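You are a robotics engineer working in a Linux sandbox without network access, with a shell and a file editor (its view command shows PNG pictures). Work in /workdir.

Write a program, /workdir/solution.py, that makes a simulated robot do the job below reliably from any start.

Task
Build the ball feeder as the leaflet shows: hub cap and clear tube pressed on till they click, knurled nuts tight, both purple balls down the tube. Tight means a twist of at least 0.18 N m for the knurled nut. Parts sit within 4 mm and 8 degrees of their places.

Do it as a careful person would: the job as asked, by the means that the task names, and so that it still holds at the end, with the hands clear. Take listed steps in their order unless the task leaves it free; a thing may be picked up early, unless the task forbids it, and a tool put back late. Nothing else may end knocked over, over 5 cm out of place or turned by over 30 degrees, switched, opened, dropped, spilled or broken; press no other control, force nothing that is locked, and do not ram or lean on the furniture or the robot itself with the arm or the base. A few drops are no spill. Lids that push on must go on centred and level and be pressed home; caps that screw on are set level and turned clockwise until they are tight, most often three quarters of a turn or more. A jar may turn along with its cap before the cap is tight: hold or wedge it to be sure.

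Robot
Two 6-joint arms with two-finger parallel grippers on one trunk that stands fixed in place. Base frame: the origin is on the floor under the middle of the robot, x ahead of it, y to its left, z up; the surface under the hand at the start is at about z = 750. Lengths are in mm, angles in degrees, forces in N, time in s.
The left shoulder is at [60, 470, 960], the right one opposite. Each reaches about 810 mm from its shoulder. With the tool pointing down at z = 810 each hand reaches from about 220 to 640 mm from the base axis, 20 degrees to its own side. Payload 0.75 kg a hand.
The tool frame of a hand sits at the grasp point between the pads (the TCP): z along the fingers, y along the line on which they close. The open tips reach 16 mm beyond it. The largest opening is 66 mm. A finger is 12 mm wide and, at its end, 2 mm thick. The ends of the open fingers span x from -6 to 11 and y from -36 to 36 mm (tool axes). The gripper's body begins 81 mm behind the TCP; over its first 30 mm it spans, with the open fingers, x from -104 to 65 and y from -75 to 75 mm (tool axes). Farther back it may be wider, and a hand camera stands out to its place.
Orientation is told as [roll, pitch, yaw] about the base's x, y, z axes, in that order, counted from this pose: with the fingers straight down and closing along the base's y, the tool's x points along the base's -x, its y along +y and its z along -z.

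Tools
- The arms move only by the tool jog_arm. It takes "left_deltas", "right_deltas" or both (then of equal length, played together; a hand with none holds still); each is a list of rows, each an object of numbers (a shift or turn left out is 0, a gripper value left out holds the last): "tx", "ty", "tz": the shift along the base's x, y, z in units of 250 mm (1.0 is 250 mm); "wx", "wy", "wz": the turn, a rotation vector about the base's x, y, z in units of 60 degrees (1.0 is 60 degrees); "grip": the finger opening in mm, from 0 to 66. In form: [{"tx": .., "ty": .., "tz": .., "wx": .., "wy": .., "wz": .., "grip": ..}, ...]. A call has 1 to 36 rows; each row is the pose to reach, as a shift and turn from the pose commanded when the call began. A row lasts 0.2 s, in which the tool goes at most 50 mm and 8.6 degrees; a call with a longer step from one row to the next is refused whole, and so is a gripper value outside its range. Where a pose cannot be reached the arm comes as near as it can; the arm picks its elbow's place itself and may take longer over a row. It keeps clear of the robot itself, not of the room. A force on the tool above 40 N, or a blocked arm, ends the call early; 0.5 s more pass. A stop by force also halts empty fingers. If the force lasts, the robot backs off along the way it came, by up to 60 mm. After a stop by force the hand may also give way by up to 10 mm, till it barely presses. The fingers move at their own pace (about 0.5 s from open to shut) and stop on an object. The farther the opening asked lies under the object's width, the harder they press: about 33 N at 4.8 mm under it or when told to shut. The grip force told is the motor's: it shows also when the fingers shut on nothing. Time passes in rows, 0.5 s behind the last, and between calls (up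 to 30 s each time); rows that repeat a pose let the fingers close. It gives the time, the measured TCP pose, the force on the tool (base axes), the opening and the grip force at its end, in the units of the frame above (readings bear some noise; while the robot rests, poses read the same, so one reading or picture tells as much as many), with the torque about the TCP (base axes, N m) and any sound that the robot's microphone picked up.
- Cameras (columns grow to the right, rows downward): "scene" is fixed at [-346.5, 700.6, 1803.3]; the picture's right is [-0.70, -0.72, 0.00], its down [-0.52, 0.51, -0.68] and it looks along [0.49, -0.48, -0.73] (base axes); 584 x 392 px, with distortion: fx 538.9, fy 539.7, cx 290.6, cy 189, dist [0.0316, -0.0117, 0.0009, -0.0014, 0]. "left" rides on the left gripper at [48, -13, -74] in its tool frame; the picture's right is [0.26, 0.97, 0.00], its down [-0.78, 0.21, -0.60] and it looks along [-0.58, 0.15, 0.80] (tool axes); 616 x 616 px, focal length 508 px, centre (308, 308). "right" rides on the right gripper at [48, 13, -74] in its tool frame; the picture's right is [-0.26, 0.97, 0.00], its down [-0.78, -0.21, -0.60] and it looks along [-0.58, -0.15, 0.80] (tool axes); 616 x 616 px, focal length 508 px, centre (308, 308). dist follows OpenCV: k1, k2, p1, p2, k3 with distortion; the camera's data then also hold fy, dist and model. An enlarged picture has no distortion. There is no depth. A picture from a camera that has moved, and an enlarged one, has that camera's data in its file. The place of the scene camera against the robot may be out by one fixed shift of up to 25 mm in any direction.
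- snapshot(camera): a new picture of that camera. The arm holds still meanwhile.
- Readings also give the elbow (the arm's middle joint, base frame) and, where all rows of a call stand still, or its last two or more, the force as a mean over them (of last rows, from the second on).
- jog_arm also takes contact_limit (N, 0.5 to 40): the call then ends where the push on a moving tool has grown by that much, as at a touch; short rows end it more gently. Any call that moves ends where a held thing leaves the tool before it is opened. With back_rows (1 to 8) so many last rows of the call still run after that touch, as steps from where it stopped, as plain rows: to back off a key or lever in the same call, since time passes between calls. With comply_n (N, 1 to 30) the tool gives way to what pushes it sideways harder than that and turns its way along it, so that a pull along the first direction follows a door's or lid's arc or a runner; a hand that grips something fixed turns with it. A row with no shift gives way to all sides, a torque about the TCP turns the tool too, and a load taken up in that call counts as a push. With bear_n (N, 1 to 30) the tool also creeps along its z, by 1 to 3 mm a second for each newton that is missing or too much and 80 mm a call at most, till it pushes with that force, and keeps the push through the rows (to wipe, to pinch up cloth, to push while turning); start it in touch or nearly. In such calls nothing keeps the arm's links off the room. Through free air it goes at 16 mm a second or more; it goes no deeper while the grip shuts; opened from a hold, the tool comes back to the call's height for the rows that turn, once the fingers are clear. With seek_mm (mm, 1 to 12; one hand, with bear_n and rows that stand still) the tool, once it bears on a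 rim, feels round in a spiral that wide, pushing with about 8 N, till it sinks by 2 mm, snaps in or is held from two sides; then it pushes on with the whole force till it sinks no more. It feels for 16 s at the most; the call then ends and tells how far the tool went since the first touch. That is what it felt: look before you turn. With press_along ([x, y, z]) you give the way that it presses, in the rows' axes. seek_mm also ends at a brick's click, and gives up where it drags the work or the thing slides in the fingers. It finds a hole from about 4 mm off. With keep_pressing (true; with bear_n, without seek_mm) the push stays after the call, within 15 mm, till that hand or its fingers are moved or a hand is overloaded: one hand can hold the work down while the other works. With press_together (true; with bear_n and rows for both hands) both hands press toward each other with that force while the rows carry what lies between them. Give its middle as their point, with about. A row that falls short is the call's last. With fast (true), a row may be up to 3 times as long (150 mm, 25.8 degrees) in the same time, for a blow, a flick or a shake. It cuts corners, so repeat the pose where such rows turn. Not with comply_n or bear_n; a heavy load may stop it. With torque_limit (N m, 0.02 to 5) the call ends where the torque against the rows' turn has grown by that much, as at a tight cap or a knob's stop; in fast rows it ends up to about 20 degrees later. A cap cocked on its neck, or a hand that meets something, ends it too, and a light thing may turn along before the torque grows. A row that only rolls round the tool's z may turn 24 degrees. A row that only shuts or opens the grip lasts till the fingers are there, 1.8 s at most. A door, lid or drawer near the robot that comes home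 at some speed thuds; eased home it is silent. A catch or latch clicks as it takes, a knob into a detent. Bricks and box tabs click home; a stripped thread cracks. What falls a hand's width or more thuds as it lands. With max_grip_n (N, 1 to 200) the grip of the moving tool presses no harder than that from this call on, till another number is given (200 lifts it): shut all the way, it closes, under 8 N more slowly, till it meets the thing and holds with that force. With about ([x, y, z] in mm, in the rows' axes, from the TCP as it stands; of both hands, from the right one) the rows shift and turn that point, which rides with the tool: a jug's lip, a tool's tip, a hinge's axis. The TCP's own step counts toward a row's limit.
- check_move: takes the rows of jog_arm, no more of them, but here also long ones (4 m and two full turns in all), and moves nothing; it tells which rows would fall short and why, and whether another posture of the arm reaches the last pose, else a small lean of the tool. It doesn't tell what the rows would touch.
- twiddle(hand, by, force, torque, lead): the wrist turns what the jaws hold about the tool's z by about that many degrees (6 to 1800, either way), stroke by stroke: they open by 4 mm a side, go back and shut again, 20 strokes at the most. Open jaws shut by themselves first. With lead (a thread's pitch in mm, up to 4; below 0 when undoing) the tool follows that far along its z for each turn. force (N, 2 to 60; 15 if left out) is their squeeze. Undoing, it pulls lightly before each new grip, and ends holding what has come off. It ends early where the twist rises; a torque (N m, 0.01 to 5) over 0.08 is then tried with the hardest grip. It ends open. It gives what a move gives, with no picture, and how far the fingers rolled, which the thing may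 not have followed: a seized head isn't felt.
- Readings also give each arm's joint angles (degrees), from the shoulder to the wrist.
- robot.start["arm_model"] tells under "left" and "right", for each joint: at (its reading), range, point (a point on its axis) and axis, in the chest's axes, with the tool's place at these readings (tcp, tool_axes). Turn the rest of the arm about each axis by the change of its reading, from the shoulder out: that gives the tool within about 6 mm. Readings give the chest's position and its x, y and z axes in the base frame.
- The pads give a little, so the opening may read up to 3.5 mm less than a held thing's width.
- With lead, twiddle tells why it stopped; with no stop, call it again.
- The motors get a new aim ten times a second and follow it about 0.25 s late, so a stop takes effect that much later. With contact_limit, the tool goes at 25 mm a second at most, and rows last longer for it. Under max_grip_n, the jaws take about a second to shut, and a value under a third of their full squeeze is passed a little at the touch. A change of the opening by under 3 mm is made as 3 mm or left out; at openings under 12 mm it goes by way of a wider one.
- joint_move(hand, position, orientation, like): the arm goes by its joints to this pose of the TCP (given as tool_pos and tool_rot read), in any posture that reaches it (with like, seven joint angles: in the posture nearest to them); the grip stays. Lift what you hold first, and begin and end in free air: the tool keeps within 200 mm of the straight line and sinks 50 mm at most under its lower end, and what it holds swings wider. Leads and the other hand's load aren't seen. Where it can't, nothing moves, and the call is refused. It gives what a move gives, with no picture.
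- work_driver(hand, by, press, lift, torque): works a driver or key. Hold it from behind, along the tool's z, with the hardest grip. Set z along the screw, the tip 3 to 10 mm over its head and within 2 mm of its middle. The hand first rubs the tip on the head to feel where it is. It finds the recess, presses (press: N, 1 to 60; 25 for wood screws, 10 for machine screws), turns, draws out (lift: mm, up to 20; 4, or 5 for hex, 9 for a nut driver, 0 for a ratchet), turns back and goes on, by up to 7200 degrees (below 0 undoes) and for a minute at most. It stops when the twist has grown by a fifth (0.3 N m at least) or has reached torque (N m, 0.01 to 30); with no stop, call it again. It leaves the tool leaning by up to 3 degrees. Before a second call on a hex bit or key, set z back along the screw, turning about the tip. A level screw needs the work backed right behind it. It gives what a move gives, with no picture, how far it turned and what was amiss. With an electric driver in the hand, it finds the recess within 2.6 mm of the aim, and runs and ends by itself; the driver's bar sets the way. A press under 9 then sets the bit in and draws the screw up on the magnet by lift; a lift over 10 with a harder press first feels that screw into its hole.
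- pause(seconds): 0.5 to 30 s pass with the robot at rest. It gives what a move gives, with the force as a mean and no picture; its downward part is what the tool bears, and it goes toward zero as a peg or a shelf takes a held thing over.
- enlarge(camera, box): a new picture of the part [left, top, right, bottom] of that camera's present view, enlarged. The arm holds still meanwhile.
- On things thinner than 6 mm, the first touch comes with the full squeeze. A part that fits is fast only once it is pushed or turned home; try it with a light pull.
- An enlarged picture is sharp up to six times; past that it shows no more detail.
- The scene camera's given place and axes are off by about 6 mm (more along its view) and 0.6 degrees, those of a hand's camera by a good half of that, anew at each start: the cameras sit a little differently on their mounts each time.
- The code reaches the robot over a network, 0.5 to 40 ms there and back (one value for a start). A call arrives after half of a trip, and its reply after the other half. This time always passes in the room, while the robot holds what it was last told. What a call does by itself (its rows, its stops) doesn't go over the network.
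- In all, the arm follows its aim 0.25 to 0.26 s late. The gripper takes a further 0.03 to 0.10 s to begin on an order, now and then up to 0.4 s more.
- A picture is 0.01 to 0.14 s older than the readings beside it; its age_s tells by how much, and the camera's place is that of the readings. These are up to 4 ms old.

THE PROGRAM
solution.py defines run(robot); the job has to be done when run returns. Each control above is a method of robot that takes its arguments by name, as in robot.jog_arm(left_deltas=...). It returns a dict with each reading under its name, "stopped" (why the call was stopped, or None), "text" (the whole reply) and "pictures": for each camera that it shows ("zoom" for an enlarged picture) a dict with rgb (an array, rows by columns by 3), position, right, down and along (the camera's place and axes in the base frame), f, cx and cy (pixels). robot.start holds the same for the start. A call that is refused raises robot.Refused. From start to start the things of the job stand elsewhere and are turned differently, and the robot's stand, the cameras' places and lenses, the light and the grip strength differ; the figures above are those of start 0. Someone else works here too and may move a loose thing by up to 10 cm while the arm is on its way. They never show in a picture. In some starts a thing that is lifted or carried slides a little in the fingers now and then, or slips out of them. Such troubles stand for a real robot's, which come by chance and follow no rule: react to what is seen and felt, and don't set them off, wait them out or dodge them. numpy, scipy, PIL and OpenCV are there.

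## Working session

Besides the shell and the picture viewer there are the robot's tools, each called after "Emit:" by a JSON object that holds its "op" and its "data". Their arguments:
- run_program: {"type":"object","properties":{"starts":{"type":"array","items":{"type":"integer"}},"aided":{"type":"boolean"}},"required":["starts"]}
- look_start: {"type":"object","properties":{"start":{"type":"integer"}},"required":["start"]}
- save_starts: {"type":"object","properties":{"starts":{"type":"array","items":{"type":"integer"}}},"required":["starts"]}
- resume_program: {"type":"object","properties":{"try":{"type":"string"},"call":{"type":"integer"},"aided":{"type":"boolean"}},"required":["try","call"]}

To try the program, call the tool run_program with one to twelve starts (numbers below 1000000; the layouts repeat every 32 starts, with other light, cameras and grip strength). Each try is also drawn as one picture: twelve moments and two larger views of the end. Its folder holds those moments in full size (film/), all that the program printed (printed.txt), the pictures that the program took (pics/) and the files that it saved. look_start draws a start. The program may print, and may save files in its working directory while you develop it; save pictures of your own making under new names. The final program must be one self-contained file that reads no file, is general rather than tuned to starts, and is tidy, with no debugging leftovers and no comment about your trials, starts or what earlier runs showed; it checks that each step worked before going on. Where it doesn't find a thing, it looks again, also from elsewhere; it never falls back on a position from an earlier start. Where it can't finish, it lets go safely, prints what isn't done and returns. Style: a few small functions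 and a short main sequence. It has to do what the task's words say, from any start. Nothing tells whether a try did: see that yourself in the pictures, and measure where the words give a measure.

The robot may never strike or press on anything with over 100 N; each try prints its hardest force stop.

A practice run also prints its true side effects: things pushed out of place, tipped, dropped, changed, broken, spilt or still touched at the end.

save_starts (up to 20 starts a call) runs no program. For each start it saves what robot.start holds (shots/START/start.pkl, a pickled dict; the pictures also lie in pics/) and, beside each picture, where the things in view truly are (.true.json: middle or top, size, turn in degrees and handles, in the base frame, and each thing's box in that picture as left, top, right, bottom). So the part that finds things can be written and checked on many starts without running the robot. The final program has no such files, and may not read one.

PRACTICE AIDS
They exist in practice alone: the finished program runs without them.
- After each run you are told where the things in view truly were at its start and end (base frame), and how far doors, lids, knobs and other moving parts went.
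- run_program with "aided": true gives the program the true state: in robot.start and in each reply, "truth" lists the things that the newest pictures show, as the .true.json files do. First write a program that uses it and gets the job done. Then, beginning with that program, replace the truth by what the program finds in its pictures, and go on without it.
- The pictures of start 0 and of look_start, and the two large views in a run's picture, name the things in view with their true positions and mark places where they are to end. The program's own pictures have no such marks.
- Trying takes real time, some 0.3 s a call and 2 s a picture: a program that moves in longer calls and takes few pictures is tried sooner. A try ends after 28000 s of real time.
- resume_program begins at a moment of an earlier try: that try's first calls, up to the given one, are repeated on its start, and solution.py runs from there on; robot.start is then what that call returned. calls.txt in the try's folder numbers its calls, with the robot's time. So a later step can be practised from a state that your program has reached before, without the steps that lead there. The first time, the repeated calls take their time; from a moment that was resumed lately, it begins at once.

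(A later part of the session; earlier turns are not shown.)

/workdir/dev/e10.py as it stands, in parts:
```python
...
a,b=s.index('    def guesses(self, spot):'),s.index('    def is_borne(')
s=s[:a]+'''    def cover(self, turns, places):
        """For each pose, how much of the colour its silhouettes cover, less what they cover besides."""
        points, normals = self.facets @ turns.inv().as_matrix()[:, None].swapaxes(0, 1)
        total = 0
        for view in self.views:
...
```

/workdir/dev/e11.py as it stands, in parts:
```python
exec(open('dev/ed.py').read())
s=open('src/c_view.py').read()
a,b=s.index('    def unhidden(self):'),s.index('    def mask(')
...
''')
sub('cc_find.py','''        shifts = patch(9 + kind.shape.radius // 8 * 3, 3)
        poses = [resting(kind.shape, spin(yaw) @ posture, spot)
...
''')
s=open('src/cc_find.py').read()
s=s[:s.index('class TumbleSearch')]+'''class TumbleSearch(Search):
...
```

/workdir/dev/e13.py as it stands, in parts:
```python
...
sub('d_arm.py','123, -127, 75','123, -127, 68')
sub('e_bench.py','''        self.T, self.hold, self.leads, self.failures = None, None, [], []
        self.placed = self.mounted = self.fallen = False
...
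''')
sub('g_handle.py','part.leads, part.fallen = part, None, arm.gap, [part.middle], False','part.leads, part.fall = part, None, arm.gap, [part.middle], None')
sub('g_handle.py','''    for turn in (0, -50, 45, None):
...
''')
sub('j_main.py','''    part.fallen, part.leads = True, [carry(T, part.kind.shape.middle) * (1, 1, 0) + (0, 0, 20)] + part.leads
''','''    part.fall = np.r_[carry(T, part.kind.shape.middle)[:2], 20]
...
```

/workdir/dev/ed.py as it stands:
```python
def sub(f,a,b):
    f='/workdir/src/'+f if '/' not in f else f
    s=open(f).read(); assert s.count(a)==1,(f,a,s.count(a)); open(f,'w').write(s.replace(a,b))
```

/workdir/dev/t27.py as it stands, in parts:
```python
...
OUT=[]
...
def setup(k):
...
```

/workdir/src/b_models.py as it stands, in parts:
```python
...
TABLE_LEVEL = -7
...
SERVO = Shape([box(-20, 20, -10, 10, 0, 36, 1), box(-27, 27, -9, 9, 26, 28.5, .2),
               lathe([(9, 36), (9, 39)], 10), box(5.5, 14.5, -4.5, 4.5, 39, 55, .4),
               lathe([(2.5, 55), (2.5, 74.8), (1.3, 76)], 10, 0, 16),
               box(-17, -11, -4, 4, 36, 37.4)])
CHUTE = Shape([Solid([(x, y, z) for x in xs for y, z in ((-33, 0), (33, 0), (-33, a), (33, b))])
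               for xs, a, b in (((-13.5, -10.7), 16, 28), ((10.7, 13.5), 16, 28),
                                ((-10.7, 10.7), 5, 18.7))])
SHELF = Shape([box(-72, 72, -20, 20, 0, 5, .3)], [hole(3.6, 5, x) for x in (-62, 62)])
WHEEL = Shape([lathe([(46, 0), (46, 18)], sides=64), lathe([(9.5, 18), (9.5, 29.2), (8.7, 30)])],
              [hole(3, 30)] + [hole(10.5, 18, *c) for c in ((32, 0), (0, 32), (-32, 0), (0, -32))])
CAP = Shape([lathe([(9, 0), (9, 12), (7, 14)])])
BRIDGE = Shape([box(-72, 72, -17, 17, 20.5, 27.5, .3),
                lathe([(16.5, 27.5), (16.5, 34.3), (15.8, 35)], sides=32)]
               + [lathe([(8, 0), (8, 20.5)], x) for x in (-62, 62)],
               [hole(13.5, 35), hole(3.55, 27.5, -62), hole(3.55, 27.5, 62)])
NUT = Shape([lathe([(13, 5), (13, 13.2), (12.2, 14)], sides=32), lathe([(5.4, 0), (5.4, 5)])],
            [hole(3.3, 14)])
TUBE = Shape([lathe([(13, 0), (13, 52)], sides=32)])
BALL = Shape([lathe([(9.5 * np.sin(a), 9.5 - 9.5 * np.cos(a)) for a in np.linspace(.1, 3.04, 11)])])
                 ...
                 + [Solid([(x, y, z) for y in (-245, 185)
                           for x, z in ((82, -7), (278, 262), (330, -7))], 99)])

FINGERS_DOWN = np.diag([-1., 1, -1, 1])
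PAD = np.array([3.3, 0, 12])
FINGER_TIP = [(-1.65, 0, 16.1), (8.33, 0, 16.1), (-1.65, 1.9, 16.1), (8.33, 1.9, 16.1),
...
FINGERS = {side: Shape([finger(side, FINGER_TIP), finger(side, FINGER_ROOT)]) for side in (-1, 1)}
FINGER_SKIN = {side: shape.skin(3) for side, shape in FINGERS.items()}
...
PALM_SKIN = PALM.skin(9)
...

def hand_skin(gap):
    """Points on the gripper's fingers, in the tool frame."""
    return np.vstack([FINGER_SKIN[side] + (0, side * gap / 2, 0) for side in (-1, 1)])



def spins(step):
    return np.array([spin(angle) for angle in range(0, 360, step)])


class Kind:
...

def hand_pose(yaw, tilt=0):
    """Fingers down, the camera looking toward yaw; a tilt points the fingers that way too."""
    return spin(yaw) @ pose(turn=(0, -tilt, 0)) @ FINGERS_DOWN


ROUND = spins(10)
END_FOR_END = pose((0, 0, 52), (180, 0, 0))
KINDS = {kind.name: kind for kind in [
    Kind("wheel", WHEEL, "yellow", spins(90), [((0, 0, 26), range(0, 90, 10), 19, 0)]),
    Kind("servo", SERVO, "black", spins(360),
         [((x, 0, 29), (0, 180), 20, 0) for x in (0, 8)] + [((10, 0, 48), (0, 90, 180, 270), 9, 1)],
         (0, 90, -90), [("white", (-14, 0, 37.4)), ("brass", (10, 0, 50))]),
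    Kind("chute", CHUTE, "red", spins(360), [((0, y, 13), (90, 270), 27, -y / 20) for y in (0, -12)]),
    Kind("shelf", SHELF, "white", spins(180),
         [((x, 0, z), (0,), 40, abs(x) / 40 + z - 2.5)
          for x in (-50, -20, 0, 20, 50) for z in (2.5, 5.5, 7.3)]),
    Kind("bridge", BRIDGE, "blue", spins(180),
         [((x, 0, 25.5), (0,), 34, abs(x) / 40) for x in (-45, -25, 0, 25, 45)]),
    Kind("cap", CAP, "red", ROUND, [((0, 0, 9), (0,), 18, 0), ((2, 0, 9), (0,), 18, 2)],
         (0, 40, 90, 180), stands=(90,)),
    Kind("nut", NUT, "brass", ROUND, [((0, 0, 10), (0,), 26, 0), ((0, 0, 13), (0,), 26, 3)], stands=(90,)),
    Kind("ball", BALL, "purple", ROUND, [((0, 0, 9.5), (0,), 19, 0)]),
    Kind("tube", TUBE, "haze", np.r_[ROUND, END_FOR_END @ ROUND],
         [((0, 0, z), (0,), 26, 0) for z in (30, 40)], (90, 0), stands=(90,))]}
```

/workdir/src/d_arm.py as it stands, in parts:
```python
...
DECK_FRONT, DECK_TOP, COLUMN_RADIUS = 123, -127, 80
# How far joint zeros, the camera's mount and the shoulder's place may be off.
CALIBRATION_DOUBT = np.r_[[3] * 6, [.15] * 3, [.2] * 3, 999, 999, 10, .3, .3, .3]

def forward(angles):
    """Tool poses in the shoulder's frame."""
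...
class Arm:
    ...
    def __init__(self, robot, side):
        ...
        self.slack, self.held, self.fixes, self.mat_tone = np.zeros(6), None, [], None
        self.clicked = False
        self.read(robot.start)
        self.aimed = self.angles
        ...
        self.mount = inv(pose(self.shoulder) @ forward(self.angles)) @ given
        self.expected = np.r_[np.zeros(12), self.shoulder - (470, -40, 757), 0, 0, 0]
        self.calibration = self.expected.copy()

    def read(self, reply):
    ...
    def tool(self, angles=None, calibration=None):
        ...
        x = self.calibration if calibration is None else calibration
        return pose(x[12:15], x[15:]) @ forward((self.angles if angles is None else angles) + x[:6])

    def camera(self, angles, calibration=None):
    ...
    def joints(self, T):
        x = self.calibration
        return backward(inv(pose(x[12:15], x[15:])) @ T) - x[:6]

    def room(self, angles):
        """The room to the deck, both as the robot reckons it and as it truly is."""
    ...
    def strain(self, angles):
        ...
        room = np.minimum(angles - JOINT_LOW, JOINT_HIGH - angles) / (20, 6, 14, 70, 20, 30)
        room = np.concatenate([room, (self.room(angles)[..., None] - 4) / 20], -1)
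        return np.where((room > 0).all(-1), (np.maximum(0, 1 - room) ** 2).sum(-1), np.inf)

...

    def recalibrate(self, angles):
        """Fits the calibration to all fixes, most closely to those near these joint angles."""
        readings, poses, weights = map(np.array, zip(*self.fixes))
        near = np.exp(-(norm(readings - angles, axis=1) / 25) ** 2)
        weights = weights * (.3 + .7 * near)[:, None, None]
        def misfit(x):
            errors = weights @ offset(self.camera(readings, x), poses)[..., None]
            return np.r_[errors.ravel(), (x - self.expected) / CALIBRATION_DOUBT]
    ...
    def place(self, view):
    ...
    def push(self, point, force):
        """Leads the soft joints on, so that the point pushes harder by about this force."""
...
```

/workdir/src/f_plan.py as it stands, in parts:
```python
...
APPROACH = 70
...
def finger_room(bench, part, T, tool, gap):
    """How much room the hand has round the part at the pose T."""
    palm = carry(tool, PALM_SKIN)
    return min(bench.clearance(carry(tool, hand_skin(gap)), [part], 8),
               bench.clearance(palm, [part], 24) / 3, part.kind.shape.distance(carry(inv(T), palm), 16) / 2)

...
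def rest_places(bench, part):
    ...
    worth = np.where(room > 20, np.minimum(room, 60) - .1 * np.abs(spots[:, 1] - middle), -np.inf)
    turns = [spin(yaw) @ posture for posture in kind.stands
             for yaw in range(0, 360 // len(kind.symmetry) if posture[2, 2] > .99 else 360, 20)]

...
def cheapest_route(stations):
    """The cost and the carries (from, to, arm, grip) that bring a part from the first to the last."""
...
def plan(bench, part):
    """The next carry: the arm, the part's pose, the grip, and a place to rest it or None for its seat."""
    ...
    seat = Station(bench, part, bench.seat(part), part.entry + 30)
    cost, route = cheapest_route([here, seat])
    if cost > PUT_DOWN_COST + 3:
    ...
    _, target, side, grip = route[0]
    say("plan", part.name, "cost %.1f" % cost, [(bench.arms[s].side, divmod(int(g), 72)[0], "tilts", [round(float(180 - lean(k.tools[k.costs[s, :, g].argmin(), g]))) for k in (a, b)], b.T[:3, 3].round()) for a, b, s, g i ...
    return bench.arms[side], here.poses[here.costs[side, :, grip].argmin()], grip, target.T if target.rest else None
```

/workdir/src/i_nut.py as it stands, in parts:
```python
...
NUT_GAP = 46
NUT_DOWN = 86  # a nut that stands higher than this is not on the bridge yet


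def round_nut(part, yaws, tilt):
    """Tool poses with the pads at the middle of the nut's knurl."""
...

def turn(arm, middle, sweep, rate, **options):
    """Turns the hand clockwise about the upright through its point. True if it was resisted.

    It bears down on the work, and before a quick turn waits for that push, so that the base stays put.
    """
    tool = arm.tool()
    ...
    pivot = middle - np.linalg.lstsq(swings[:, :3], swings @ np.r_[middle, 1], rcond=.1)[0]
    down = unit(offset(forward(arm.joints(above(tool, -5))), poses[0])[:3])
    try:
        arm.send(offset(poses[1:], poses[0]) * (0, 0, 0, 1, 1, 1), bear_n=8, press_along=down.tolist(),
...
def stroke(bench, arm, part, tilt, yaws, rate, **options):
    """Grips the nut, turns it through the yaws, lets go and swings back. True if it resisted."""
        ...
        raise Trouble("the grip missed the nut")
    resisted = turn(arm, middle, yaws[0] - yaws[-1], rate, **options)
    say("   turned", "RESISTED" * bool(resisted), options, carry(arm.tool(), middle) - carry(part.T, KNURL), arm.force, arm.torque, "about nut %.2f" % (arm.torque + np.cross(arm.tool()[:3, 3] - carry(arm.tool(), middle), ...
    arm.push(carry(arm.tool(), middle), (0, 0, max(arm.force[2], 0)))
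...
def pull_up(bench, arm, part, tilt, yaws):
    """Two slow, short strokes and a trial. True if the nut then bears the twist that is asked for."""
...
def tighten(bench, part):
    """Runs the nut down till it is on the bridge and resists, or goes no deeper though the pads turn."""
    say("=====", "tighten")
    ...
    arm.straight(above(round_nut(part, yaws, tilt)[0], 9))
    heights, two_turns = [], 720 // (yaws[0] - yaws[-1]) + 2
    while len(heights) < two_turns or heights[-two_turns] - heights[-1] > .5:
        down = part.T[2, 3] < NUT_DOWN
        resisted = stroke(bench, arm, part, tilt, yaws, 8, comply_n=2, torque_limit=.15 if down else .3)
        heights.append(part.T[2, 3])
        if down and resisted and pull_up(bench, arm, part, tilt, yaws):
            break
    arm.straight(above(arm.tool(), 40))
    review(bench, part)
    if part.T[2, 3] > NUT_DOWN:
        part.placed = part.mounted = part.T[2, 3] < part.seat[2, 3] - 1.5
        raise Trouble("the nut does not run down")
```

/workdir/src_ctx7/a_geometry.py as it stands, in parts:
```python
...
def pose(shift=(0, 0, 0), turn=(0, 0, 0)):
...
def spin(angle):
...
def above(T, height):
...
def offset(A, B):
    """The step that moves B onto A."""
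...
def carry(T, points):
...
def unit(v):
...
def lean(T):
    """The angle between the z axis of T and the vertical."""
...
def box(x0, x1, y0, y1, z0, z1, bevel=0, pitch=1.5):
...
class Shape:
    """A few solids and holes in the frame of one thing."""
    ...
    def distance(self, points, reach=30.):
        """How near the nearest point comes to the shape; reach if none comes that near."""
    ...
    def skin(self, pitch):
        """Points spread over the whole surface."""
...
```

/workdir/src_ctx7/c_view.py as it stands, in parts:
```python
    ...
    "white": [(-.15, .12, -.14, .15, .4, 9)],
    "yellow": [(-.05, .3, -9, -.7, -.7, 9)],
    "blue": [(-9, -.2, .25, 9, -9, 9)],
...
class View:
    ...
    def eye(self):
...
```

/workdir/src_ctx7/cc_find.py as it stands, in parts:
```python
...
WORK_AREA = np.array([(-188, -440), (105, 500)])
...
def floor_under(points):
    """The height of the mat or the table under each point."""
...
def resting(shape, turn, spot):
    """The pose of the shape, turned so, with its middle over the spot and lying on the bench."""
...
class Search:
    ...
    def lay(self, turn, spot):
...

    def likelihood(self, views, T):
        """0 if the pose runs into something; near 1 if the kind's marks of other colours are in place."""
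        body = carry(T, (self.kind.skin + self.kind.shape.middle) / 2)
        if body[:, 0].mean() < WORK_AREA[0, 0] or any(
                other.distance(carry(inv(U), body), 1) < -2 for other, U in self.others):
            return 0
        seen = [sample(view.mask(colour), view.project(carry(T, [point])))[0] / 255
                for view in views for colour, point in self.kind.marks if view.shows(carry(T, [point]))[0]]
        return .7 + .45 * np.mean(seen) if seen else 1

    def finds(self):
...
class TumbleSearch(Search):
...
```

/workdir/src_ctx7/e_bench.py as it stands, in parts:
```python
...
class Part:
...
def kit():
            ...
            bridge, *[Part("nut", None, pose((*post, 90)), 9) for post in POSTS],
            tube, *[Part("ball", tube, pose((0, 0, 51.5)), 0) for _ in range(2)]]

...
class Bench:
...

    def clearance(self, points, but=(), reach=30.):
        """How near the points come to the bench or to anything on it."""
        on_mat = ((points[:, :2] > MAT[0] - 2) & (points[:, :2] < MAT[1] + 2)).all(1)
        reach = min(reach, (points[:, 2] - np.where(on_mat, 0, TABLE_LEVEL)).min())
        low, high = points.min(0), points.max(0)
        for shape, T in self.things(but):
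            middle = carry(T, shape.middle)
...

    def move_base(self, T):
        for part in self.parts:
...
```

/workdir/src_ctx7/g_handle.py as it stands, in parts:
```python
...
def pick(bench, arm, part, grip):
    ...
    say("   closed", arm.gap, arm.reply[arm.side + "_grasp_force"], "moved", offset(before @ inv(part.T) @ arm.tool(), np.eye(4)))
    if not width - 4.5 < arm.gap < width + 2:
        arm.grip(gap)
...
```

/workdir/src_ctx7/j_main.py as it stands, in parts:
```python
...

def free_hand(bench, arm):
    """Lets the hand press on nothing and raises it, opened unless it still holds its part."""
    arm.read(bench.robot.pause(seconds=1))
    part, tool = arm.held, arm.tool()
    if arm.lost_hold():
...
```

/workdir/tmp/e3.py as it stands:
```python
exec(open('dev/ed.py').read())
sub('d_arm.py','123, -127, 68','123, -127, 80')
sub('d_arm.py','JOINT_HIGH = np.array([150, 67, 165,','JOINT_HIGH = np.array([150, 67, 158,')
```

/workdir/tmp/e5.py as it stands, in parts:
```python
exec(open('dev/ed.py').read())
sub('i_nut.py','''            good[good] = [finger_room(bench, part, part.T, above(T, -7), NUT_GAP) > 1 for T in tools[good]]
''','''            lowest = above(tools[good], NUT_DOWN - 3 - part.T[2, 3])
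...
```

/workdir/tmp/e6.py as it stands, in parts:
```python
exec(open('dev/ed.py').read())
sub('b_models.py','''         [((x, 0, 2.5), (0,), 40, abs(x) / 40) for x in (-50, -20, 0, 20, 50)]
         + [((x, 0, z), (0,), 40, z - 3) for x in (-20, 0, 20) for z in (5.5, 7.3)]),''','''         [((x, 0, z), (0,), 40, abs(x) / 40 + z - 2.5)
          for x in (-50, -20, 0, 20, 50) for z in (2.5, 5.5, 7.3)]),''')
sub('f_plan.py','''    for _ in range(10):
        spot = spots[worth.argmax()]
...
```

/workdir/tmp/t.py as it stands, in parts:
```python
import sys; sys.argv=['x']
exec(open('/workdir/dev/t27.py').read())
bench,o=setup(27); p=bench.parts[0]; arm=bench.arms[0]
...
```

```bash
cd /workdir && cp -r src src_ctx8 && export OMP_NUM_THREADS=1 && python3 - <<'E'
exec(open('dev/ed.py').read())
# models
sub('b_models.py','''                           for x, z in ((82, -7), (278, 262), (330, -7))], 99)])
''','''                           for x, z in ((82, -7), (278, 262), (330, -7))], 99)])
# The table beyond the work board, where other people's things stand.
BACK_OF_TABLE = Shape([box(120, 700, -900, 900, TABLE_LEVEL, 115, pitch=999)])
''')
s=open('src/b_models.py').read()
a=s.index('\n\n\ndef spins(step)')
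s=s[:a]+'''

def hand_pose(yaw, tilt=0):
    """Fingers down, the camera looking toward yaw; a tilt points the fingers that way too."""
    return spin(yaw) @ pose(turn=(0, -tilt, 0)) @ FINGERS_DOWN


def spins(step):
    return np.array([spin(angle) for angle in range(0, 360, step)])


def roll(angle):
    return pose(turn=(angle, 0, 0))


class Kind:
    """One sort of part: its looks, the turns that leave it alike, its ways to lie and to be gripped.

    A grip is a point for the pads, turns of the part's y axis that give closing lines, a width and
    a cost; shallow grips cost more. It lies rolled about its x axis, and can be stood rolled so.
    """

    def __init__(self, name, shape, colour, symmetry, grips, rolls=(0,), marks=(), stands=()):
        self.name, self.shape, self.colour, self.symmetry = name, shape, colour, symmetry
        self.skin, self.round, self.marks = shape.skin(4), len(symmetry) > 4, marks
        self.postures, self.stands = [roll(a) for a in rolls], [roll(a) for a in (0, *stands)]
        self.chances = [1] + [.93] * (len(rolls) - 1)
        grips = [(pose(point) @ line @ hand_pose(0, tilt) @ pose(-PAD), width, cost)
                 for point, lines, width, cost in grips for line in lines for tilt in range(-180, 180, 5)]
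        grips = [(T, width, cost) for T, width, cost in grips
                 if shape.distance(carry(T, finger_tips(width + 3)), 1) > -.3]
        self.grips, self.widths, self.grip_costs = map(np.array, zip(*grips))


ROUND, ALONG_Y, BOTH_Y, BOTH_X = spins(10), spins(360), spins(180), spin(90) @ spins(180)
END_FOR_END = pose((0, 0, 52)) @ roll(180)
MAKESHIFT = 10  # the cost of a grip that only serves to turn a fallen part over
KINDS = {kind.name: kind for kind in [
    Kind("wheel", WHEEL, "yellow", spins(90),
         [((0, 0, 24), ROUND[:9], 19, 0), ((0, 0, 25.5), ROUND[:9], 19, 1)]),
    Kind("servo", SERVO, "black", spins(360),
         [((0, 0, 29), BOTH_Y, 20, 0), ((8, 0, 29), BOTH_Y, 20, 0), ((10, 0, 48), spins(90), 9, 1)],
         (0, 90, -90), [("white", (-14, 0, 37.4)), ("brass", (10, 0, 50))]),
    Kind("chute", CHUTE, "red", spins(360),
         [((0, 0, 13), BOTH_X, 27, 0), ((0, -12, 13), BOTH_X, 27, .6),
          ((0, -15, 9.6), roll(95) @ BOTH_Y, 19.2, MAKESHIFT)], stands=(-90,)),
    Kind("shelf", SHELF, "pale", spins(180),
         [((x, 0, z), ALONG_Y, 40, abs(x) / 80 + .9 * (z + .5))
          for x in (-54, -20, 0, 20, 54) for z in (-.5, 2.5, 5.5, 7.3)]),
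    Kind("bridge", BRIDGE, "blue", spins(180),
         [((x, 0, z), ALONG_Y, 34, abs(x) / 80 + .6 * (z - 20))
          for x in (-54, -25, 0, 25, 54) for z in (20, 25.5)]
         + [((0, 0, z), BOTH_X[:1], 33, MAKESHIFT) for z in (33, 34.5)]
         + [((x, 0, 9), BOTH_X[:1], 16, MAKESHIFT + 1) for x in (-62, 62)], stands=(90,)),
    Kind("cap", CAP, "red", ROUND, [((0, 0, 8), ALONG_Y, 18, 0), ((2, 0, 9), ALONG_Y, 18, 2)],
         (0, 40, 90, 180), stands=(90,)),
    Kind("nut", NUT, "brass", ROUND,
         [((0, 0, z), ALONG_Y, 26, .7 * (z - 7.5)) for z in (7.5, 10, 13)], (0, 90, 180), stands=(90,)),
    Kind("ball", BALL, "purple", ROUND, [((0, 0, 7.5), ALONG_Y, 19, 0), ((0, 0, 9.5), ALONG_Y, 19, 2)]),
    Kind("tube", TUBE, "haze", np.r_[ROUND, END_FOR_END @ ROUND],
         [((0, 0, z), ALONG_Y, 26, 0) for z in (30, 40)], (90, 0), stands=(90,))]}
'''
s=s.replace('''def hand_skin(gap):
    """Points on the gripper's fingers, in the tool frame."""
    return np.vstack([FINGER_SKIN[side] + (0, side * gap / 2, 0) for side in (-1, 1)])
''','''def hand_skin(gap):
    """Points on the gripper's fingers, in the tool frame."""
    return np.vstack([FINGER_SKIN[side] + (0, side * gap / 2, 0) for side in (-1, 1)])


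def finger_tips(gap):
    """Points on the edges of the fingers' front parts."""
    return np.vstack([FINGERS[side].solids[0].edges[::2, :3] + (0, side * gap / 2, 0) for side in (-1, 1)])
''')
open('src/b_models.py','w').write(s)
sub('c_view.py','''    "yellow":''','''    "pale": [(-.15, .12, -.14, .15, 0, 9)],
    "yellow":''')
# search: a pose must rest on something
sub('cc_find.py','''        """0 if the pose runs into something; near 1 if the kind's marks of other colours are in place."""
        body = carry(T, (self.kind.skin + self.kind.shape.middle) / 2)
        if body[:, 0].mean() < WORK_AREA[0, 0] or any(
                other.distance(carry(inv(U), body), 1) < -2 for other, U in self.others):
            return 0
''','''        """Near 1 if the pose rests on something, runs into nothing, and has its marks in place."""
        points = carry(T, self.kind.skin)
        body = (points + carry(T, self.kind.shape.middle)) / 2
        if body[:, 0].mean() < WORK_AREA[0, 0] or any(
                other.distance(carry(inv(U), body), 1) < -2 for other, U in self.others):
            return 0
        floors = floor_under(points)
        gaps = [shape.distance(carry(inv(U), points), 20) for shape, U in self.others]
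        amiss = max(floors.min() - points[:, 2].min(), min((points[:, 2] - floors).min(), *gaps), 1.5) - 1.5
''')
sub('cc_find.py','''        return .7 + .45 * np.mean(seen) if seen else 1
''','''        return (.7 + .45 * np.mean(seen) if seen else 1) / (1 + (amiss / 6) ** 2)
''')
s=open('src/cc_find.py').read(); a=s.rindex('\n    def likelihood(self, views, T):'); open('src/cc_find.py','w').write(s[:a])
# arm: the board may slide
sub('d_arm.py','''# How far joint zeros, the camera's mount and the shoulder's place may be off.
CALIBRATION_DOUBT = np.r_[[3] * 6, [.15] * 3, [.2] * 3, 999, 999, 10, .3, .3, .3]''','''# How far the joint zeros, the camera's mount and the shoulder's place may be off, and the board slide.
CALIBRATION_DOUBT = np.r_[[3] * 6, [.15] * 3, [.2] * 3, 999, 999, 10, .3, .3, .3, 3, 3, .3]''')
sub('d_arm.py','''        self.clicked = False
''','''        self.clicked, self.older_fixes = False, 0
''')
sub('d_arm.py','(470, -40, 757), 0, 0, 0]','(470, -40, 757), np.zeros(6)]')
sub('d_arm.py','return pose(x[12:15], x[15:]) @ forward(','return pose(x[12:15], x[15:18]) @ forward(')
sub('d_arm.py','inv(pose(x[12:15], x[15:])) @ T','inv(pose(x[12:15], x[15:18])) @ T')
sub('d_arm.py','(self.room(angles)[..., None] - 4) / 20','self.room(angles)[..., None] / 24')
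sub('d_arm.py','''    def recalibrate(self, angles):
        """Fits the calibration to all fixes, most closely to those near these joint angles."""
        readings, poses, weights = map(np.array, zip(*self.fixes))
''','''    def fixed_poses(self, calibration):
        """The measured poses of the camera, the older ones as they are after the work board's slide."""
        x, y, angle = calibration[18:]
        poses = np.array([T for _, T, _ in self.fixes])
        poses[:self.older_fixes] = pose((x, y, 0), (0, 0, angle)) @ poses[:self.older_fixes]
        return poses

    def allow_slide(self):
        """Notes that the work board may have slid on the table since the fixes so far."""
        poses = self.fixed_poses(self.calibration)
        self.fixes = [(angles, T, weight) for (angles, _, weight), T in zip(self.fixes, poses)]
        self.older_fixes, self.calibration[18:] = len(poses), 0

    def recalibrate(self, angles):
        """Fits the calibration to all fixes, most closely to those near these joint angles."""
        readings, _, weights = map(np.array, zip(*self.fixes))
''')
sub('d_arm.py','offset(self.camera(readings, x), poses)[..., None]','offset(self.camera(readings, x), self.fixed_poses(x))[..., None]')
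# bench
sub('e_bench.py','''    def clearance(self, points, but=(), reach=30.):
        """How near the points come to the bench or to anything on it."""''','''    def clearance(self, points, but=(), reach=30., dip=0):
        """How near the points come to anything on the bench, or to a level that far under its top."""''')
sub('e_bench.py','np.where(on_mat, 0, TABLE_LEVEL)).min())\n        low','np.where(on_mat, 0, TABLE_LEVEL)).min() + dip)\n        low')
sub('e_bench.py','for shape, T in self.things(but):','for shape, T in self.things(but) + [(BACK_OF_TABLE, np.eye(4))]:')
sub('e_bench.py','pose((0, 0, 51.5))','pose((0, 0, 53))')
sub('e_bench.py','''    def move_base(self, T):''','''    def allow_slide(self):
        for arm in self.arms:
            arm.allow_slide()

    def move_base(self, T):''')
# plan
sub('f_plan.py','''    """How much room the hand has round the part at the pose T."""
    palm = carry(tool, PALM_SKIN)
    return min(bench.clearance(carry(tool, hand_skin(gap)), [part], 8),
''','''    """How much room the hand has round the part at the pose T, and on its way there."""
    palm = carry(tool, np.vstack([PALM_SKIN, PALM_SKIN[::3] - (0, 0, APPROACH)]))
    return min(bench.clearance(carry(tool, hand_skin(gap)), [part], 8, dip=6),
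''')
sub('f_plan.py','''    cost, route = cheapest_route([here, seat])''','''    seat.costs[..., part.kind.grip_costs >= MAKESHIFT] = np.inf
    cost, route = cheapest_route([here, seat])''')
sub('f_plan.py','divmod(int(g), 72)[0], "tilts"','carry(part.kind.grips[g], PAD).round(1).tolist(), "tilts"')
sub('g_handle.py','width - 4.5 < arm.gap','width - 5.5 < arm.gap')
# nut
sub('i_nut.py','''NUT_DOWN = 86  # a nut that stands higher than this is not on the bridge yet
''','''NUT_DOWN = 86  # a nut that stands higher than this is not on the bridge yet
NUT_CAUGHT = 88.5  # a nut that stands higher than this after three turns has not caught the thread
THREAD = 9 * 360  # half as much again as a nut has to be turned
''')
sub('i_nut.py','''def turn(arm, middle, sweep, rate, **options):
    """Turns the hand clockwise about the upright through its point. True if it was resisted.

    It bears down on the work, and before a quick turn waits for that push, so that the base stays put.
    """''','''def turn(arm, middle, drift, sweep, rate, **options):
    """Turns the hand clockwise about the upright through its point. True if it was resisted.

    To keep the base in place it bears down, aslant against the drift so far, and before a quick
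    turn waits for that push.
    """''')
sub('i_nut.py','''    down = unit(offset(forward(arm.joints(above(tool, -5))), poses[0])[:3])
''','''    slant = pose((*np.clip(-drift / 5, -1.5, 1.5), -5))
    down = unit(offset(forward(arm.joints(slant @ tool)), poses[0])[:3])
''')
sub('i_nut.py','''    resisted = turn(arm, middle, yaws[0] - yaws[-1], rate, **options)
''','''    resisted = turn(arm, middle, (part.T - part.seat)[:2, 3], yaws[0] - yaws[-1], rate, **options)
    bench.allow_slide()
''')
sub('i_nut.py','''    """Runs the nut down till it is on the bridge and resists, or goes no deeper though the pads turn."""''','''    """Runs the nut down till it is on the bridge and resists, or the pads have long been slipping."""''')
sub('i_nut.py','''    heights, two_turns = [], 720 // (yaws[0] - yaws[-1]) + 2
    while len(heights) < two_turns or heights[-two_turns] - heights[-1] > .5:
        down = part.T[2, 3] < NUT_DOWN
        resisted = stroke(bench, arm, part, tilt, yaws, 8, comply_n=2, torque_limit=.15 if down else .3)
        heights.append(part.T[2, 3])
        if down and resisted and pull_up(bench, arm, part, tilt, yaws):
            break
''','''    heights = [part.T[2, 3]]
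    for turned in range(0, THREAD, yaws[0] - yaws[-1]):
        height = np.median(heights[-3:])
        if turned > 3 * 360 and height > NUT_CAUGHT:
            break
        down = height < NUT_DOWN
        resisted = stroke(bench, arm, part, tilt, yaws, 8, comply_n=2, torque_limit=.15 if down else .3)
        heights.append(part.T[2, 3])
        if down and resisted and pull_up(bench, arm, part, tilt, yaws):
            break
''')
sub('i_nut.py','part.T[2, 3] < part.seat[2, 3] - 1.5','part.T[2, 3] < NUT_CAUGHT')
sub('j_main.py','''        free_hand(bench, arm)
    bench.find_base()
''','''        free_hand(bench, arm)
    bench.allow_slide()
    bench.find_base()
''')
E
python3 - <<'E'
import time; t=time.time()
exec(open('/workdir/dev/off.py').read()); print(time.time()-t)
for k in KINDS.values():
    pads=np.array([carry(T,PAD) for T in k.grips]).round(1); tilt=180-lean(k.grips)
    print(k.name,len(k.grips),[(p.tolist(),int((pads==p).all(1).sum()),int(tilt[(pads==p).all(1)].min()),int(np.sort(np.r_[tilt[(pads==p).all(1)&(tilt<90)],0])[-1])) for p in np.unique(pads,axis=0) if k.name!='shelf' or p[0]>50])
E
cat dev/t12.py; cat dev/t27.py; cat dev/t5.py dev/sum5.py
```

```text
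1.322570562362671
wheel 441 [([0.0, 0.0, 24.0], 171, 0, 75), ([0.0, 0.0, 25.5], 270, 0, 75)]
servo 446 [([0.0, 0.0, 29.0], 144, 0, 89), ([8.0, 0.0, 29.0], 144, 0, 89), ([10.0, 0.0, 48.0], 158, 0, 89)]
chute 432 [([0.0, -15.0, 9.6], 144, 85, 89), ([0.0, -12.0, 13.0], 144, 0, 89), ([0.0, 0.0, 13.0], 144, 0, 89)]
shelf 1440 [([54.0, 0.0, -0.5], 72, 0, 89), ([54.0, 0.0, 2.5], 72, 0, 89), ([54.0, 0.0, 5.5], 72, 0, 89), ([54.0, 0.0, 7.3], 72, 0, 89)]
bridge 834 [([-62.0, 0.0, 9.0], 37, 85, 89), ([-54.0, 0.0, 20.0], 72, 0, 89), ([-54.0, 0.0, 25.5], 72, 0, 89), ([-25.0, 0.0, 20.0], 72, 0, 89), ([-25.0, 0.0, 25.5], 72, 0, 89), ([0.0, 0.0, 20.0], 72, 0, 89), ([0.0, 0.0, 25.5], 72, 0, 89), ([0.0, 0.0, 33.0], 9, 0, 20), ([0.0, 0.0, 34.5], 31, 0, 79), ([25.0, 0.0, 20.0], 72, 0, 89), ([25.0, 0.0, 25.5], 72, 0, 89), ([54.0, 0.0, 20.0], 72, 0, 89), ([54.0, 0.0, 25.5], 72, 0, 89), ([62.0, 0.0, 9.0], 37, 85, 89)]
cap 144 [([0.0, 0.0, 8.0], 72, 0, 89), ([2.0, 0.0, 9.0], 72, 0, 89)]
nut 216 [([0.0, 0.0, 7.5], 72, 0, 89), ([0.0, 0.0, 10.0], 72, 0, 89), ([0.0, 0.0, 13.0], 72, 0, 89)]
ball 144 [([0.0, 0.0, 7.5], 72, 0, 89), ([0.0, 0.0, 9.5], 72, 0, 89)]
tube 144 [([0.0, 0.0, 30.0], 72, 0, 89), ([0.0, 0.0, 40.0], 72, 0, 89)]
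# offline planner test with the true layouts
exec(open('/workdir/dev/off.py').read())
import lay
NAMES={'servo':'servo','chute':'ball chute','shelf':'shelf plate','wheel':'pocket wheel','cap':'hub cap','bridge':'tube bridge','nut':'knurled nut','tube':'clear tube','ball':'purple ball'}
class R: pass
def mock(s):
    r=R(); r.start=pickle.load(open('/workdir/shots/%d/start.pkl'%s,'rb')); bench=Bench(r); TT=lay.things(s); b=[t for t in TT if t['name']=='feeder base'][0]['centre']; o=np.array([b[0],b[1],757])
    for arm in bench.arms: arm.calibration[12:15]=arm.shoulder-o
    for p in bench.parts:
        c=[t for t in TT if t['name']==NAMES[p.name]]
        if not c: p.T=resting(p.kind.shape,np.eye(4),(-150,0)); continue
        t=c[0]; TT.remove(t); tilt=t['tilt']
        turn=spin(t['yaw']+(90 if p.name in('tube',) else 0))@pose(turn=(tilt if tilt>10 else 0,0,0))
        p.T=resting(p.kind.shape,turn,np.array(t['centre'])-o)
        if p.name=='shelf': p.T=above(p.T,8)
    return bench
if __name__=='__main__':
  for s in map(int,sys.argv[1:]):
    bench=mock(s); print('start',s)
    for p in bench.parts:
        t0=time.time()
        try: plan(bench,p)
        except Trouble as e: print('  !!',e)
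        if time.time()-t0>1: print('   %.1fs'%(time.time()-t0))
        p.T=bench.seat(p); p.mounted=True
        if p.name=='ball': p.T=None
# planner on recombined layouts: other base place, random calibration error, lying parts turned at random
import sys; A=sys.argv[1:]; sys.argv=['x']
exec(open('/workdir/dev/t12.py').read())
OUT=[]
def say(*a): OUT.append(' '.join(map(str,a)))
def setup(k):
    rng=np.random.default_rng(k); s=k%16; bench=mock(s)
    o=np.array([rng.choice([390,390,440,490,540,540]),rng.choice([-140,-90,-40,10,60]),757])
    for arm in bench.arms:
        arm.calibration[12:15]=arm.shoulder-o; arm.calibration[:6]=rng.uniform(-3,3,6)
    for p in bench.parts:
        if p.name in('tube','cap','servo','chute'):
            m=p.middle; p.T=pose(m)@spin(rng.uniform(0,360))@pose(-m)@p.T
        if p.name=='ball' and -135<p.middle[0]<-90 and 200<p.middle[1]<305: p.T=above(p.T,8)
    return bench,o
for k in (range(int(A[0]),int(A[1])) if len(A)>1 else ()):
    bench,o=setup(k)
    for p in bench.parts:
        try:
            plan(bench,p)
            if float(OUT[-1].split()[3])>11: print(k,o[:2],p.middle.round(),round(lean(p.T)),OUT[-1].replace('array','')[5:200])
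        except Trouble as e: print(k,o[:2],p.middle.round(),round(lean(p.T)),'!!',e)
        p.T=bench.seat(p); p.mounted=p.placed=True
        if p.name=='ball': p.T=None
        if p.name=='nut':
            p.T=above(p.T,-6.5)
            try:
                stroke_plan(bench,p)
                if float(OUT[-1].split()[1])>2.8: print(k,o[:2],OUT[-1][:60])
            except Trouble as e: print(k,o[:2],'!!',e)
    sys.stdout.flush()
exec(open('/workdir/dev/off.py').read())
import lay
NAMES={'servo':'servo','chute':'ball chute','shelf':'shelf plate','wheel':'pocket wheel','cap':'hub cap','bridge':'tube bridge','nut':'knurled nut','tube':'clear tube','ball':'purple ball'}
for s in map(int,sys.argv[1:]):
    rec,V=load(10,s,lambda k,r:k<16); TT=lay.things(s); b=[t for t in TT if t['name']=='feeder base'][0]['centre']
    others=[(BASE,np.eye(4)),(FITTINGS,np.eye(4))]; ims=[]; print('start',s)
    for kind in KINDS.values():
        t0=time.time(); F=Search(V,kind,others).finds(); n=2 if kind.name in('nut','ball') else 1; o='  %-6s %.1fs '%(kind.name,time.time()-t0)
        for q,T in F[:n]:
            if T is None: continue
            m=carry(T,kind.shape.middle); tr=[(norm(np.array(t['centre'])-(b[0],b[1],757)-m),t) for t in TT if t['name']==NAMES[kind.name]]; d,t=min(tr,key=lambda x:x[0])
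            yaw=np.degrees(np.arctan2(T[1,0],T[0,0]))
            o+=' %.2f %s lean %.0f/%.0f'%(q,(m-np.array(t['centre'])+(b[0],b[1],757)).round(1),lean(T),t['tilt'])+(' dyaw %.1f'%((yaw-t['yaw']+90)%360-90) if not kind.round else '')
            others.append((kind.shape,T)); ims.append(draw(best_views(V,kind.shape,T,[],1)[0],[(kind.shape,T)],2,(m,25+kind.shape.radius*2)))
        print(o,"|",[round(float(q),2) for q,T in F[n:n+3]])
    pickle.dump(ims,open('tmp/ims%d.pkl'%s,'wb'))
import re,collections
def good(x):
    q=re.findall(r"([01]\.\d\d) \[([^]]*)\] (\d+)/(\d+)(?: (-?\d+\.\d)(?!\d))?",x)
    return bool(q) and all(float(a)>.55 and max(abs(float(t)) for t in b.split())<2 and abs(int(c)-int(d))<7 and (not e or abs((float(e)+45)%90-45)<2) for a,b,c,d,e in q)
L=open('/workdir/tmp/o1.txt').read().split('\n')+open('/workdir/tmp/o2.txt').read().split('\n'); D=collections.defaultdict(list); s=None
for l in L:
    if l.startswith('start'): s=l.split()[1]
    elif l.startswith('  ') and len(l.split())>2: D[l.split()[0]].append(s+': '+re.sub(' +',' ',' '.join(l.split()[1:]).replace('lean ','').replace('dyaw ','')))
    elif l: print(l)
for k,v in D.items(): print(k); print("  "+"; ".join(x for x in v if not good(x)).replace(" | []",""), "| good",sum(map(good,v)))
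```

```bash
cd /workdir && export OMP_NUM_THREADS=1 && cat > dev/t28.py <<'E'
# planner on fallen postures: t28.py name:rx:ry ... 
import sys; B=sys.argv[1:]; sys.argv=['x']
exec(open('/workdir/dev/t27.py').read().replace("A=sys.argv[1:]","A=[]"))
for spec in B:
    name,rx,ry=spec.split(':'); res=[]
    for k in range(8):
        bench,o=setup(k+100); rng=np.random.default_rng(k)
        for p in bench.parts:
            if p.name==name: break
            p.T=bench.seat(p); p.mounted=p.placed=True
        m=p.middle
        for _ in range(50):
            p.T=resting(p.kind.shape,spin(rng.uniform(0,360))@pose(turn=(float(rx),float(ry),0)),m+np.r_[rng.normal(0,25,2),0])
            if bench.clearance(carry(p.T,p.kind.skin),[p],10,dip=20)>3 and carry(p.T,p.kind.skin)[:,2].min()-floor_under(carry(p.T,p.kind.skin)).max()>-.1 and p.middle[0]>-175: break
        t=time.time()
        try: plan(bench,p); res.append('%s/%d'%(OUT[-1].split()[3],OUT[-1].count('tilts')))
        except Trouble as e: res.append('NONE%s'%p.middle[:2].round())
    print(spec,' '.join(res),'%.1fs'%(time.time()-t),flush=True)
E
timeout 550 python3 dev/t28.py bridge:66.3:0 bridge:180:0 chute:0:90 chute:169.7:0 nut:180:0 nut:90:0 shelf:0:0 shelf:25:0
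```

```text
bridge:66.3:0 19.0/2 18.9/2 19.7/2 18.4/2 19.5/2 19.2/2 18.4/2 18.4/2 4.1s
bridge:180:0 38.1/3 38.0/3 42.5/3 37.9/3 37.4/3 37.4/3 36.7/3 36.9/3 4.8s
chute:0:90 22.2/2 21.8/2 26.8/2 22.2/2 21.0/2 NONE[-76. 128.] 22.1/2 NONE[-128.  148.] 3.7s
chute:169.7:0 NONE[-27. 152.] NONE[ -84. -155.] NONE[-130.   75.] 11.8/2 15.5/2 17.1/2 NONE[-37. 197.] 23.2/2 3.7s
nut:180:0 NONE[-152.  -31.] NONE[-142. -244.] NONE[-50.  98.] NONE[-168. -308.] NONE[-170. -177.] NONE[-133. -130.] NONE[-125. -336.] NONE[-106. -308.] 13.8s
nut:90:0 2.9/1 4.4/1 19.5/1 2.1/1 6.1/2 11.1/1 2.7/1 3.3/1 0.3s
shelf:0:0 NONE[  32. -240.] 8.8/1 NONE[  78. -227.] 6.3/1 30.2/2 NONE[   9. -186.] 21.4/2 13.2/1 0.9s
shelf:25:0 NONE[  17. -204.] 23.5/1 NONE[  78. -227.] 16.2/1 NONE[  34. -220.] 17.4/1 NONE[  17. -234.] 19.8/1 2.4s
```

```bash
cd /workdir && export OMP_NUM_THREADS=1 && timeout 550 python3 dev/t12.py 0 1 2 3 4 5 6 7 8 9 10 11 12 13 14 15 > tmp/p12.txt; python3 - <<'E'
import re,collections
D=collections.defaultdict(list)
for l in open('/workdir/tmp/p12.txt'):
    if l.startswith('start'): s=l.split()[1]
    elif l.startswith('plan'):
        w=l.split(); g=re.findall(r"\('(\w)\w+', \[(.*?)\], 'tilts', \[(\d+), (\d+)\]",l)
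        D[w[1]].append('%s:%s'%(w[3],'>'.join('%s%s@%s'%(a,b.split(', ')[2] if w[1] not in('shelf','bridge') else b.replace(', 0.0,','').replace(', -0.0,','').replace('.0','').replace(' ','/'),d) for a,b,c,d in g)))
    elif '!!' in l: print(s,l)
for k,v in D.items(): print(k,' '.join(v))
E
```

```text
1   !! no way to carry the ball

servo 0.5:l29.0@10 0.0:r29.0@0 0.0:l29.0@0 1.2:l29.0@20 0.0:l29.0@0 1.6:r29.0@25 6.1:l29.0@15>r48.0@30 0.0:r29.0@0 0.0:l29.0@0 1.0:l48.0@0 5.3:l29.0@25>r29.0@20 1.1:l48.0@5 8.2:l48.0@60>r29.0@0 2.4:r48.0@35 0.3:l29.0@10 0.3:r29.0@10
chute 1.2:l13.0@5 4.2:r13.0@35 1.2:l13.0@5 1.4:r13.0@5 1.2:l13.0@5 1.5:r13.0@10 1.8:r13.0@15 1.3:r13.0@5 1.2:l13.0@5 1.3:l13.0@5 5.3:l13.0@0>r13.0@5 1.4:l13.0@5 3.7:l13.0@20 1.3:r13.0@5 6.1:l13.0@15>l13.0@5 1.2:r13.0@5
shelf 6.3:r-54/-0.5@15 3.7:r-54/-0.5@10 6.9:r54/-0.5@20 7.2:r54/-0.5@25 6.9:r54/-0.5@20 7.2:r54/-0.5@25 7.6:r-54/-0.5@35 2.8:r-54/-0.5@0 6.3:r-54/-0.5@15 6.3:r-54/-0.5@15 6.7:r54/-0.5@20 4.9:r54/-0.5@25 3.9:r-54/-0.5@10 3.7:r-54/-0.5@10 4.9:r54/-0.5@25 2.8:r-54/-0.5@0
wheel 0.0:l24.0@0 1.3:l24.0@35 0.0:l24.0@0 0.4:l24.0@20 0.0:l24.0@0 0.4:l24.0@20 2.3:l24.0@35 1.6:l24.0@35 0.0:l24.0@0 0.0:l24.0@0 4.0:l25.5@50 0.0:l24.0@5 0.2:l24.0@15 1.3:l24.0@35 0.0:l24.0@5 1.6:l24.0@35
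cap 1.3:l8.0@15 0.6:r8.0@0 1.1:l8.0@15 1.4:l8.0@20 1.8:r8.0@25 1.4:l8.0@20 2.1:r8.0@30 0.7:r8.0@10 0.7:l8.0@5 0.6:l8.0@0 3.9:l8.0@55 0.6:l8.0@5 1.0:l8.0@15 0.6:r8.0@0 10.7:l8.0@55 0.8:r8.0@10
bridge 3.6:r54/20@10 3.1:r54/20@10 3.8:r-54/20@25 3.9:r-54/20@30 3.6:l-54/20@0 3.8:r-54/20@30 4.4:r-54/20@35 3.1:r54/20@10 3.2:r54/20@15 3.4:r54/20@15 3.8:r-54/20@25 3.2:r54/20@10 3.1:r54/20@10 3.1:r54/20@10 3.1:r54/20@10 3.5:r54/20@10
nut 0.0:l7.5@5 0.1:r7.5@10 0.2:r7.5@15 0.0:r7.5@0 0.0:l7.5@0 0.4:r7.5@20 0.6:l7.5@25 0.4:r7.5@20 0.0:l7.5@0 0.4:r7.5@20 1.9:r7.5@40 0.4:r7.5@20 1.3:l7.5@35 0.4:r7.5@20 0.4:r7.5@15 0.0:r7.5@5 1.5:r7.5@35 0.1:r7.5@10 0.1:l7.5@5 0.1:r7.5@10 1.1:r7.5@30 0.2:r7.5@15 0.8:r7.5@25 0.0:r7.5@0 0.2:r7.5@15 0.1:r7.5@5 0.2:r7.5@15 0.0:r7.5@0 0.6:r7.5@25 0.0:r7.5@0 0.0:r7.5@0 0.0:r7.5@5
tube 2.2:l40.0@50 2.2:r30.0@55 2.3:r40.0@55 2.3:l30.0@50 2.2:r30.0@50 2.1:r30.0@50 2.1:l30.0@50 3.1:r30.0@65 3.2:l30.0@65 3.2:l40.0@65 2.2:r40.0@50 2.1:r40.0@50 2.7:l30.0@60 2.2:r40.0@55 3.0:r40.0@55 2.1:r30.0@55
ball 1.5:l7.5@5 1.6:l7.5@5 4.9:l7.5@40 1.9:l7.5@10 1.9:l7.5@10 3.7:l7.5@25 3.7:l7.5@25 1.9:l7.5@10 4.3:l7.5@25 3.7:l7.5@25 3.7:l7.5@25 4.1:r7.5@30 5.8:l7.5@45 1.8:r7.5@5 6.0:l7.5@40 1.5:l7.5@5 2.0:l7.5@10 1.5:l7.5@5 1.5:l7.5@5 7.3:l7.5@0>r7.5@25 7.3:l7.5@0>r7.5@25 2.2:l7.5@10 2.8:l7.5@15 4.2:l9.5@20 2.9:l7.5@20 1.6:r7.5@5 5.5:l7.5@40 2.2:l7.5@10 2.0:l7.5@10 5.3:r7.5@40 1.2:r7.5@0
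```

```bash
cd /workdir && export OMP_NUM_THREADS=1 && python3 - <<'E'
exec(open('dev/ed.py').read())
sub('b_models.py','[((0, 0, z), ALONG_Y, 26, .7 * (z - 7.5)) for z in (7.5, 10, 13)]','[((0, 0, z), ALONG_Y, 26, .7 * abs(z - 7)) for z in (6, 7.5, 10, 13)]')
sub('b_models.py','''Shape([box(120, 700, -900, 900, TABLE_LEVEL, 115, pitch=999)])''','''Shape([box(x, 700, y, y + width, TABLE_LEVEL, 115, pitch=999)
                       for x, y, width in ((120, -245, 1200), (220, -440, 195), (100, -900, 460))])''')
sub('f_plan.py','''    turns = [spin(yaw) @ posture for posture in kind.stands
''','''    postures = kind.stands[:]
    if part.T is not None and min(abs(lean(part.T) - lean(T)) for T in postures) > 15:
        postures.append(pose(-part.T[:3, 3]) @ part.T)
    turns = [spin(yaw) @ posture for posture in postures
''')
E
python3 - <<'E'
import sys; sys.path.insert(0,'/workdir/dev'); import lay
for s in range(16):
    TT=lay.things(s); b=[t for t in TT if t['name']=='feeder base'][0]['centre']
    print(s,[(int(t['centre'][0]-b[0]),int(t['centre'][1]-b[1]),int(t['centre'][2]-757)) for t in TT if t['name']=='purple ball'],end='; ')
E
timeout 500 python3 dev/t28.py chute:0:90 chute:169.7:0 nut:180:0 cap:180:0 servo:0:80
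```

```text
0 [(-138, 49, 9), (-164, 259, 9)]; 1 [(-118, 290, 17), (-1, 223, 9)]; 2 [(-96, -58, 9)]; 3 [(-35, 135, 9), (-171, 168, 9)]; 4 [(-140, 44, 9), (60, 121, 9)]; 5 [(-158, 169, 9), (10, 158, 9)]; 6 [(-141, 154, 9), (11, 352, 2)]; 7 [(-90, -31, 9), (-150, 303, 9)]; 8 [(32, 239, 9), (52, 181, 9)]; 9 [(-97, 90, 9), (-96, 27, 9)]; 10 [(-155, 295, 9), (-56, 247, 9)]; 11 [(-122, 319, 9), (44, 123, 9)]; 12 [(37, 351, 2), (31, 159, 9)]; 13 [(-157, 75, 9), (-153, 303, 9)]; 14 [(-117, 2, 9), (-149, 218, 9)]; 15 [(-116, 339, 9)]; chute:0:90 22.2/2 21.7/2 26.8/2 22.2/2 21.0/2 NONE[-76. 128.] 22.1/2 NONE[-128.  148.] 3.3s
chute:169.7:0 15.2/3 21.5/3 16.1/3 11.8/2 15.2/3 17.0/3 15.3/3 17.3/3 5.8s
nut:180:0 9.4/2 10.4/2 10.3/2 9.3/2 9.6/2 10.3/2 9.6/2 10.3/2 30.3s
cap:180:0 NONE[-106. -233.] NONE[-148.  -10.] NONE[-138.   70.] NONE[-140. -321.] NONE[-165.  304.] NONE[-167.   79.] NONE[-174.  355.] NONE[  1. 118.] 11.6s
servo:0:80 3.2/1 5.7/2 5.6/2 5.7/2 7.0/2 8.3/2 6.3/2 3.8/1 0.3s
```

```bash
cd /workdir && export OMP_NUM_THREADS=1 && python3 - <<'E'
exec(open('dev/ed.py').read())
sub('b_models.py','''    Kind("cap", CAP, "red", ROUND, [((0, 0, 8), ALONG_Y, 18, 0), ((2, 0, 9), ALONG_Y, 18, 2)],
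''','''    Kind("cap", CAP, "red", ROUND,
         [((0, 0, 8), ALONG_Y, 18, 0), ((2, 0, 9), ALONG_Y, 18, 2), ((0, 0, 6), ALONG_Y, 18, MAKESHIFT)],
''')
sub('b_models.py','''         [((0, 0, 13), BOTH_X, 27, 0), ((0, -12, 13), BOTH_X, 27, .6),
          ((0, -15, 9.6), roll(95) @ BOTH_Y, 19.2, MAKESHIFT)], stands=(-90,)),''','''         [((0, y, 13), BOTH_X, 27, -y / 20) for y in (0, -12)]
         + [((0, y, 11 + y / 11), roll(95) @ BOTH_Y, 22 + y / 5.5, MAKESHIFT) for y in (-18, 0, 18)],
         stands=(-90,)),''')
E
timeout 500 python3 dev/t28.py chute:0:90 cap:180:0; cat dev/t21.py | head -30; python3 dev/t5.py 0 1 2 4 6 7 > tmp/o1.txt;  python3 dev/t5.py 9 10 11 12 14 15 > tmp/o2.txt; python3 dev/sum5.py | cut -c1-700
```

```text
chute:0:90 22.2/2 21.5/2 26.0/2 22.0/2 20.9/2 27.1/2 21.4/2 NONE[-128.  148.] 4.0s
cap:180:0 20.2/2 22.5/2 20.6/2 19.9/2 19.9/2 26.5/2 20.7/2 21.6/2 25.6s
exec(open('/workdir/dev/off.py').read())
def say(*a): pass
run,s=int(sys.argv[1]),int(sys.argv[2]); L=[l.split() for l in open(rundir(run,s)+'/log.txt',errors='replace')]
K=kit(); jobs=[]; name=None; seen=set()
for i,l in enumerate(L):
    if len(l)>3 and l[2]=='=====': name=l[3]
    if len(l)>3 and l[2] in('plan','review') and (name,l[2]) not in seen and name!='tighten': seen.add((name,l[2])); jobs.append((int(l[0]),name,l[2]))
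rec,_=load(run,s,lambda k,r:False); N=[r['n'] for r in rec['views']]; out=[]
for n,name,what in jobs:
    i=max(k for k,x in enumerate(N) if x<=n)
    if i+1>=len(N): continue
    _,V=load(run,s,lambda k,r:k in(i-1,i,i+1)); b=bench_at(V[2]); V=V[:2]
    tgt=carry(V[1].rec['tool'],(0,0,150)) if what=='plan' else None
    c=[p for p in b.parts if p.name==name and p.T is not None and (what=='plan' or p.mounted)]
    if not c: continue
    p=min(c,key=lambda p:norm(V[1].project(p.middle)-308)); t=time.time()
    F=TumbleSearch(V,p.kind,b.things([p]),p.middle*(1,1,0)+(20,-15,0)).finds()
    def err(T): return '%.1f/%.0f'%(norm(carry(T,p.kind.shape.middle)-p.middle),0 if name=='ball' else min(norm(offset(T@S,p.T)[3:]) for S in p.kind.symmetry))
    out.append('%s%s:%s'%(name,'*' if what=='review' else '',' '.join('%.2f(%s)'%(sc,err(T)) for sc,T in F[:2])))
print(s,' | '.join(out))
Still running in the background as job /tmp/bash_jobs.1000/3cafed24a5dd (pid 8597).
```

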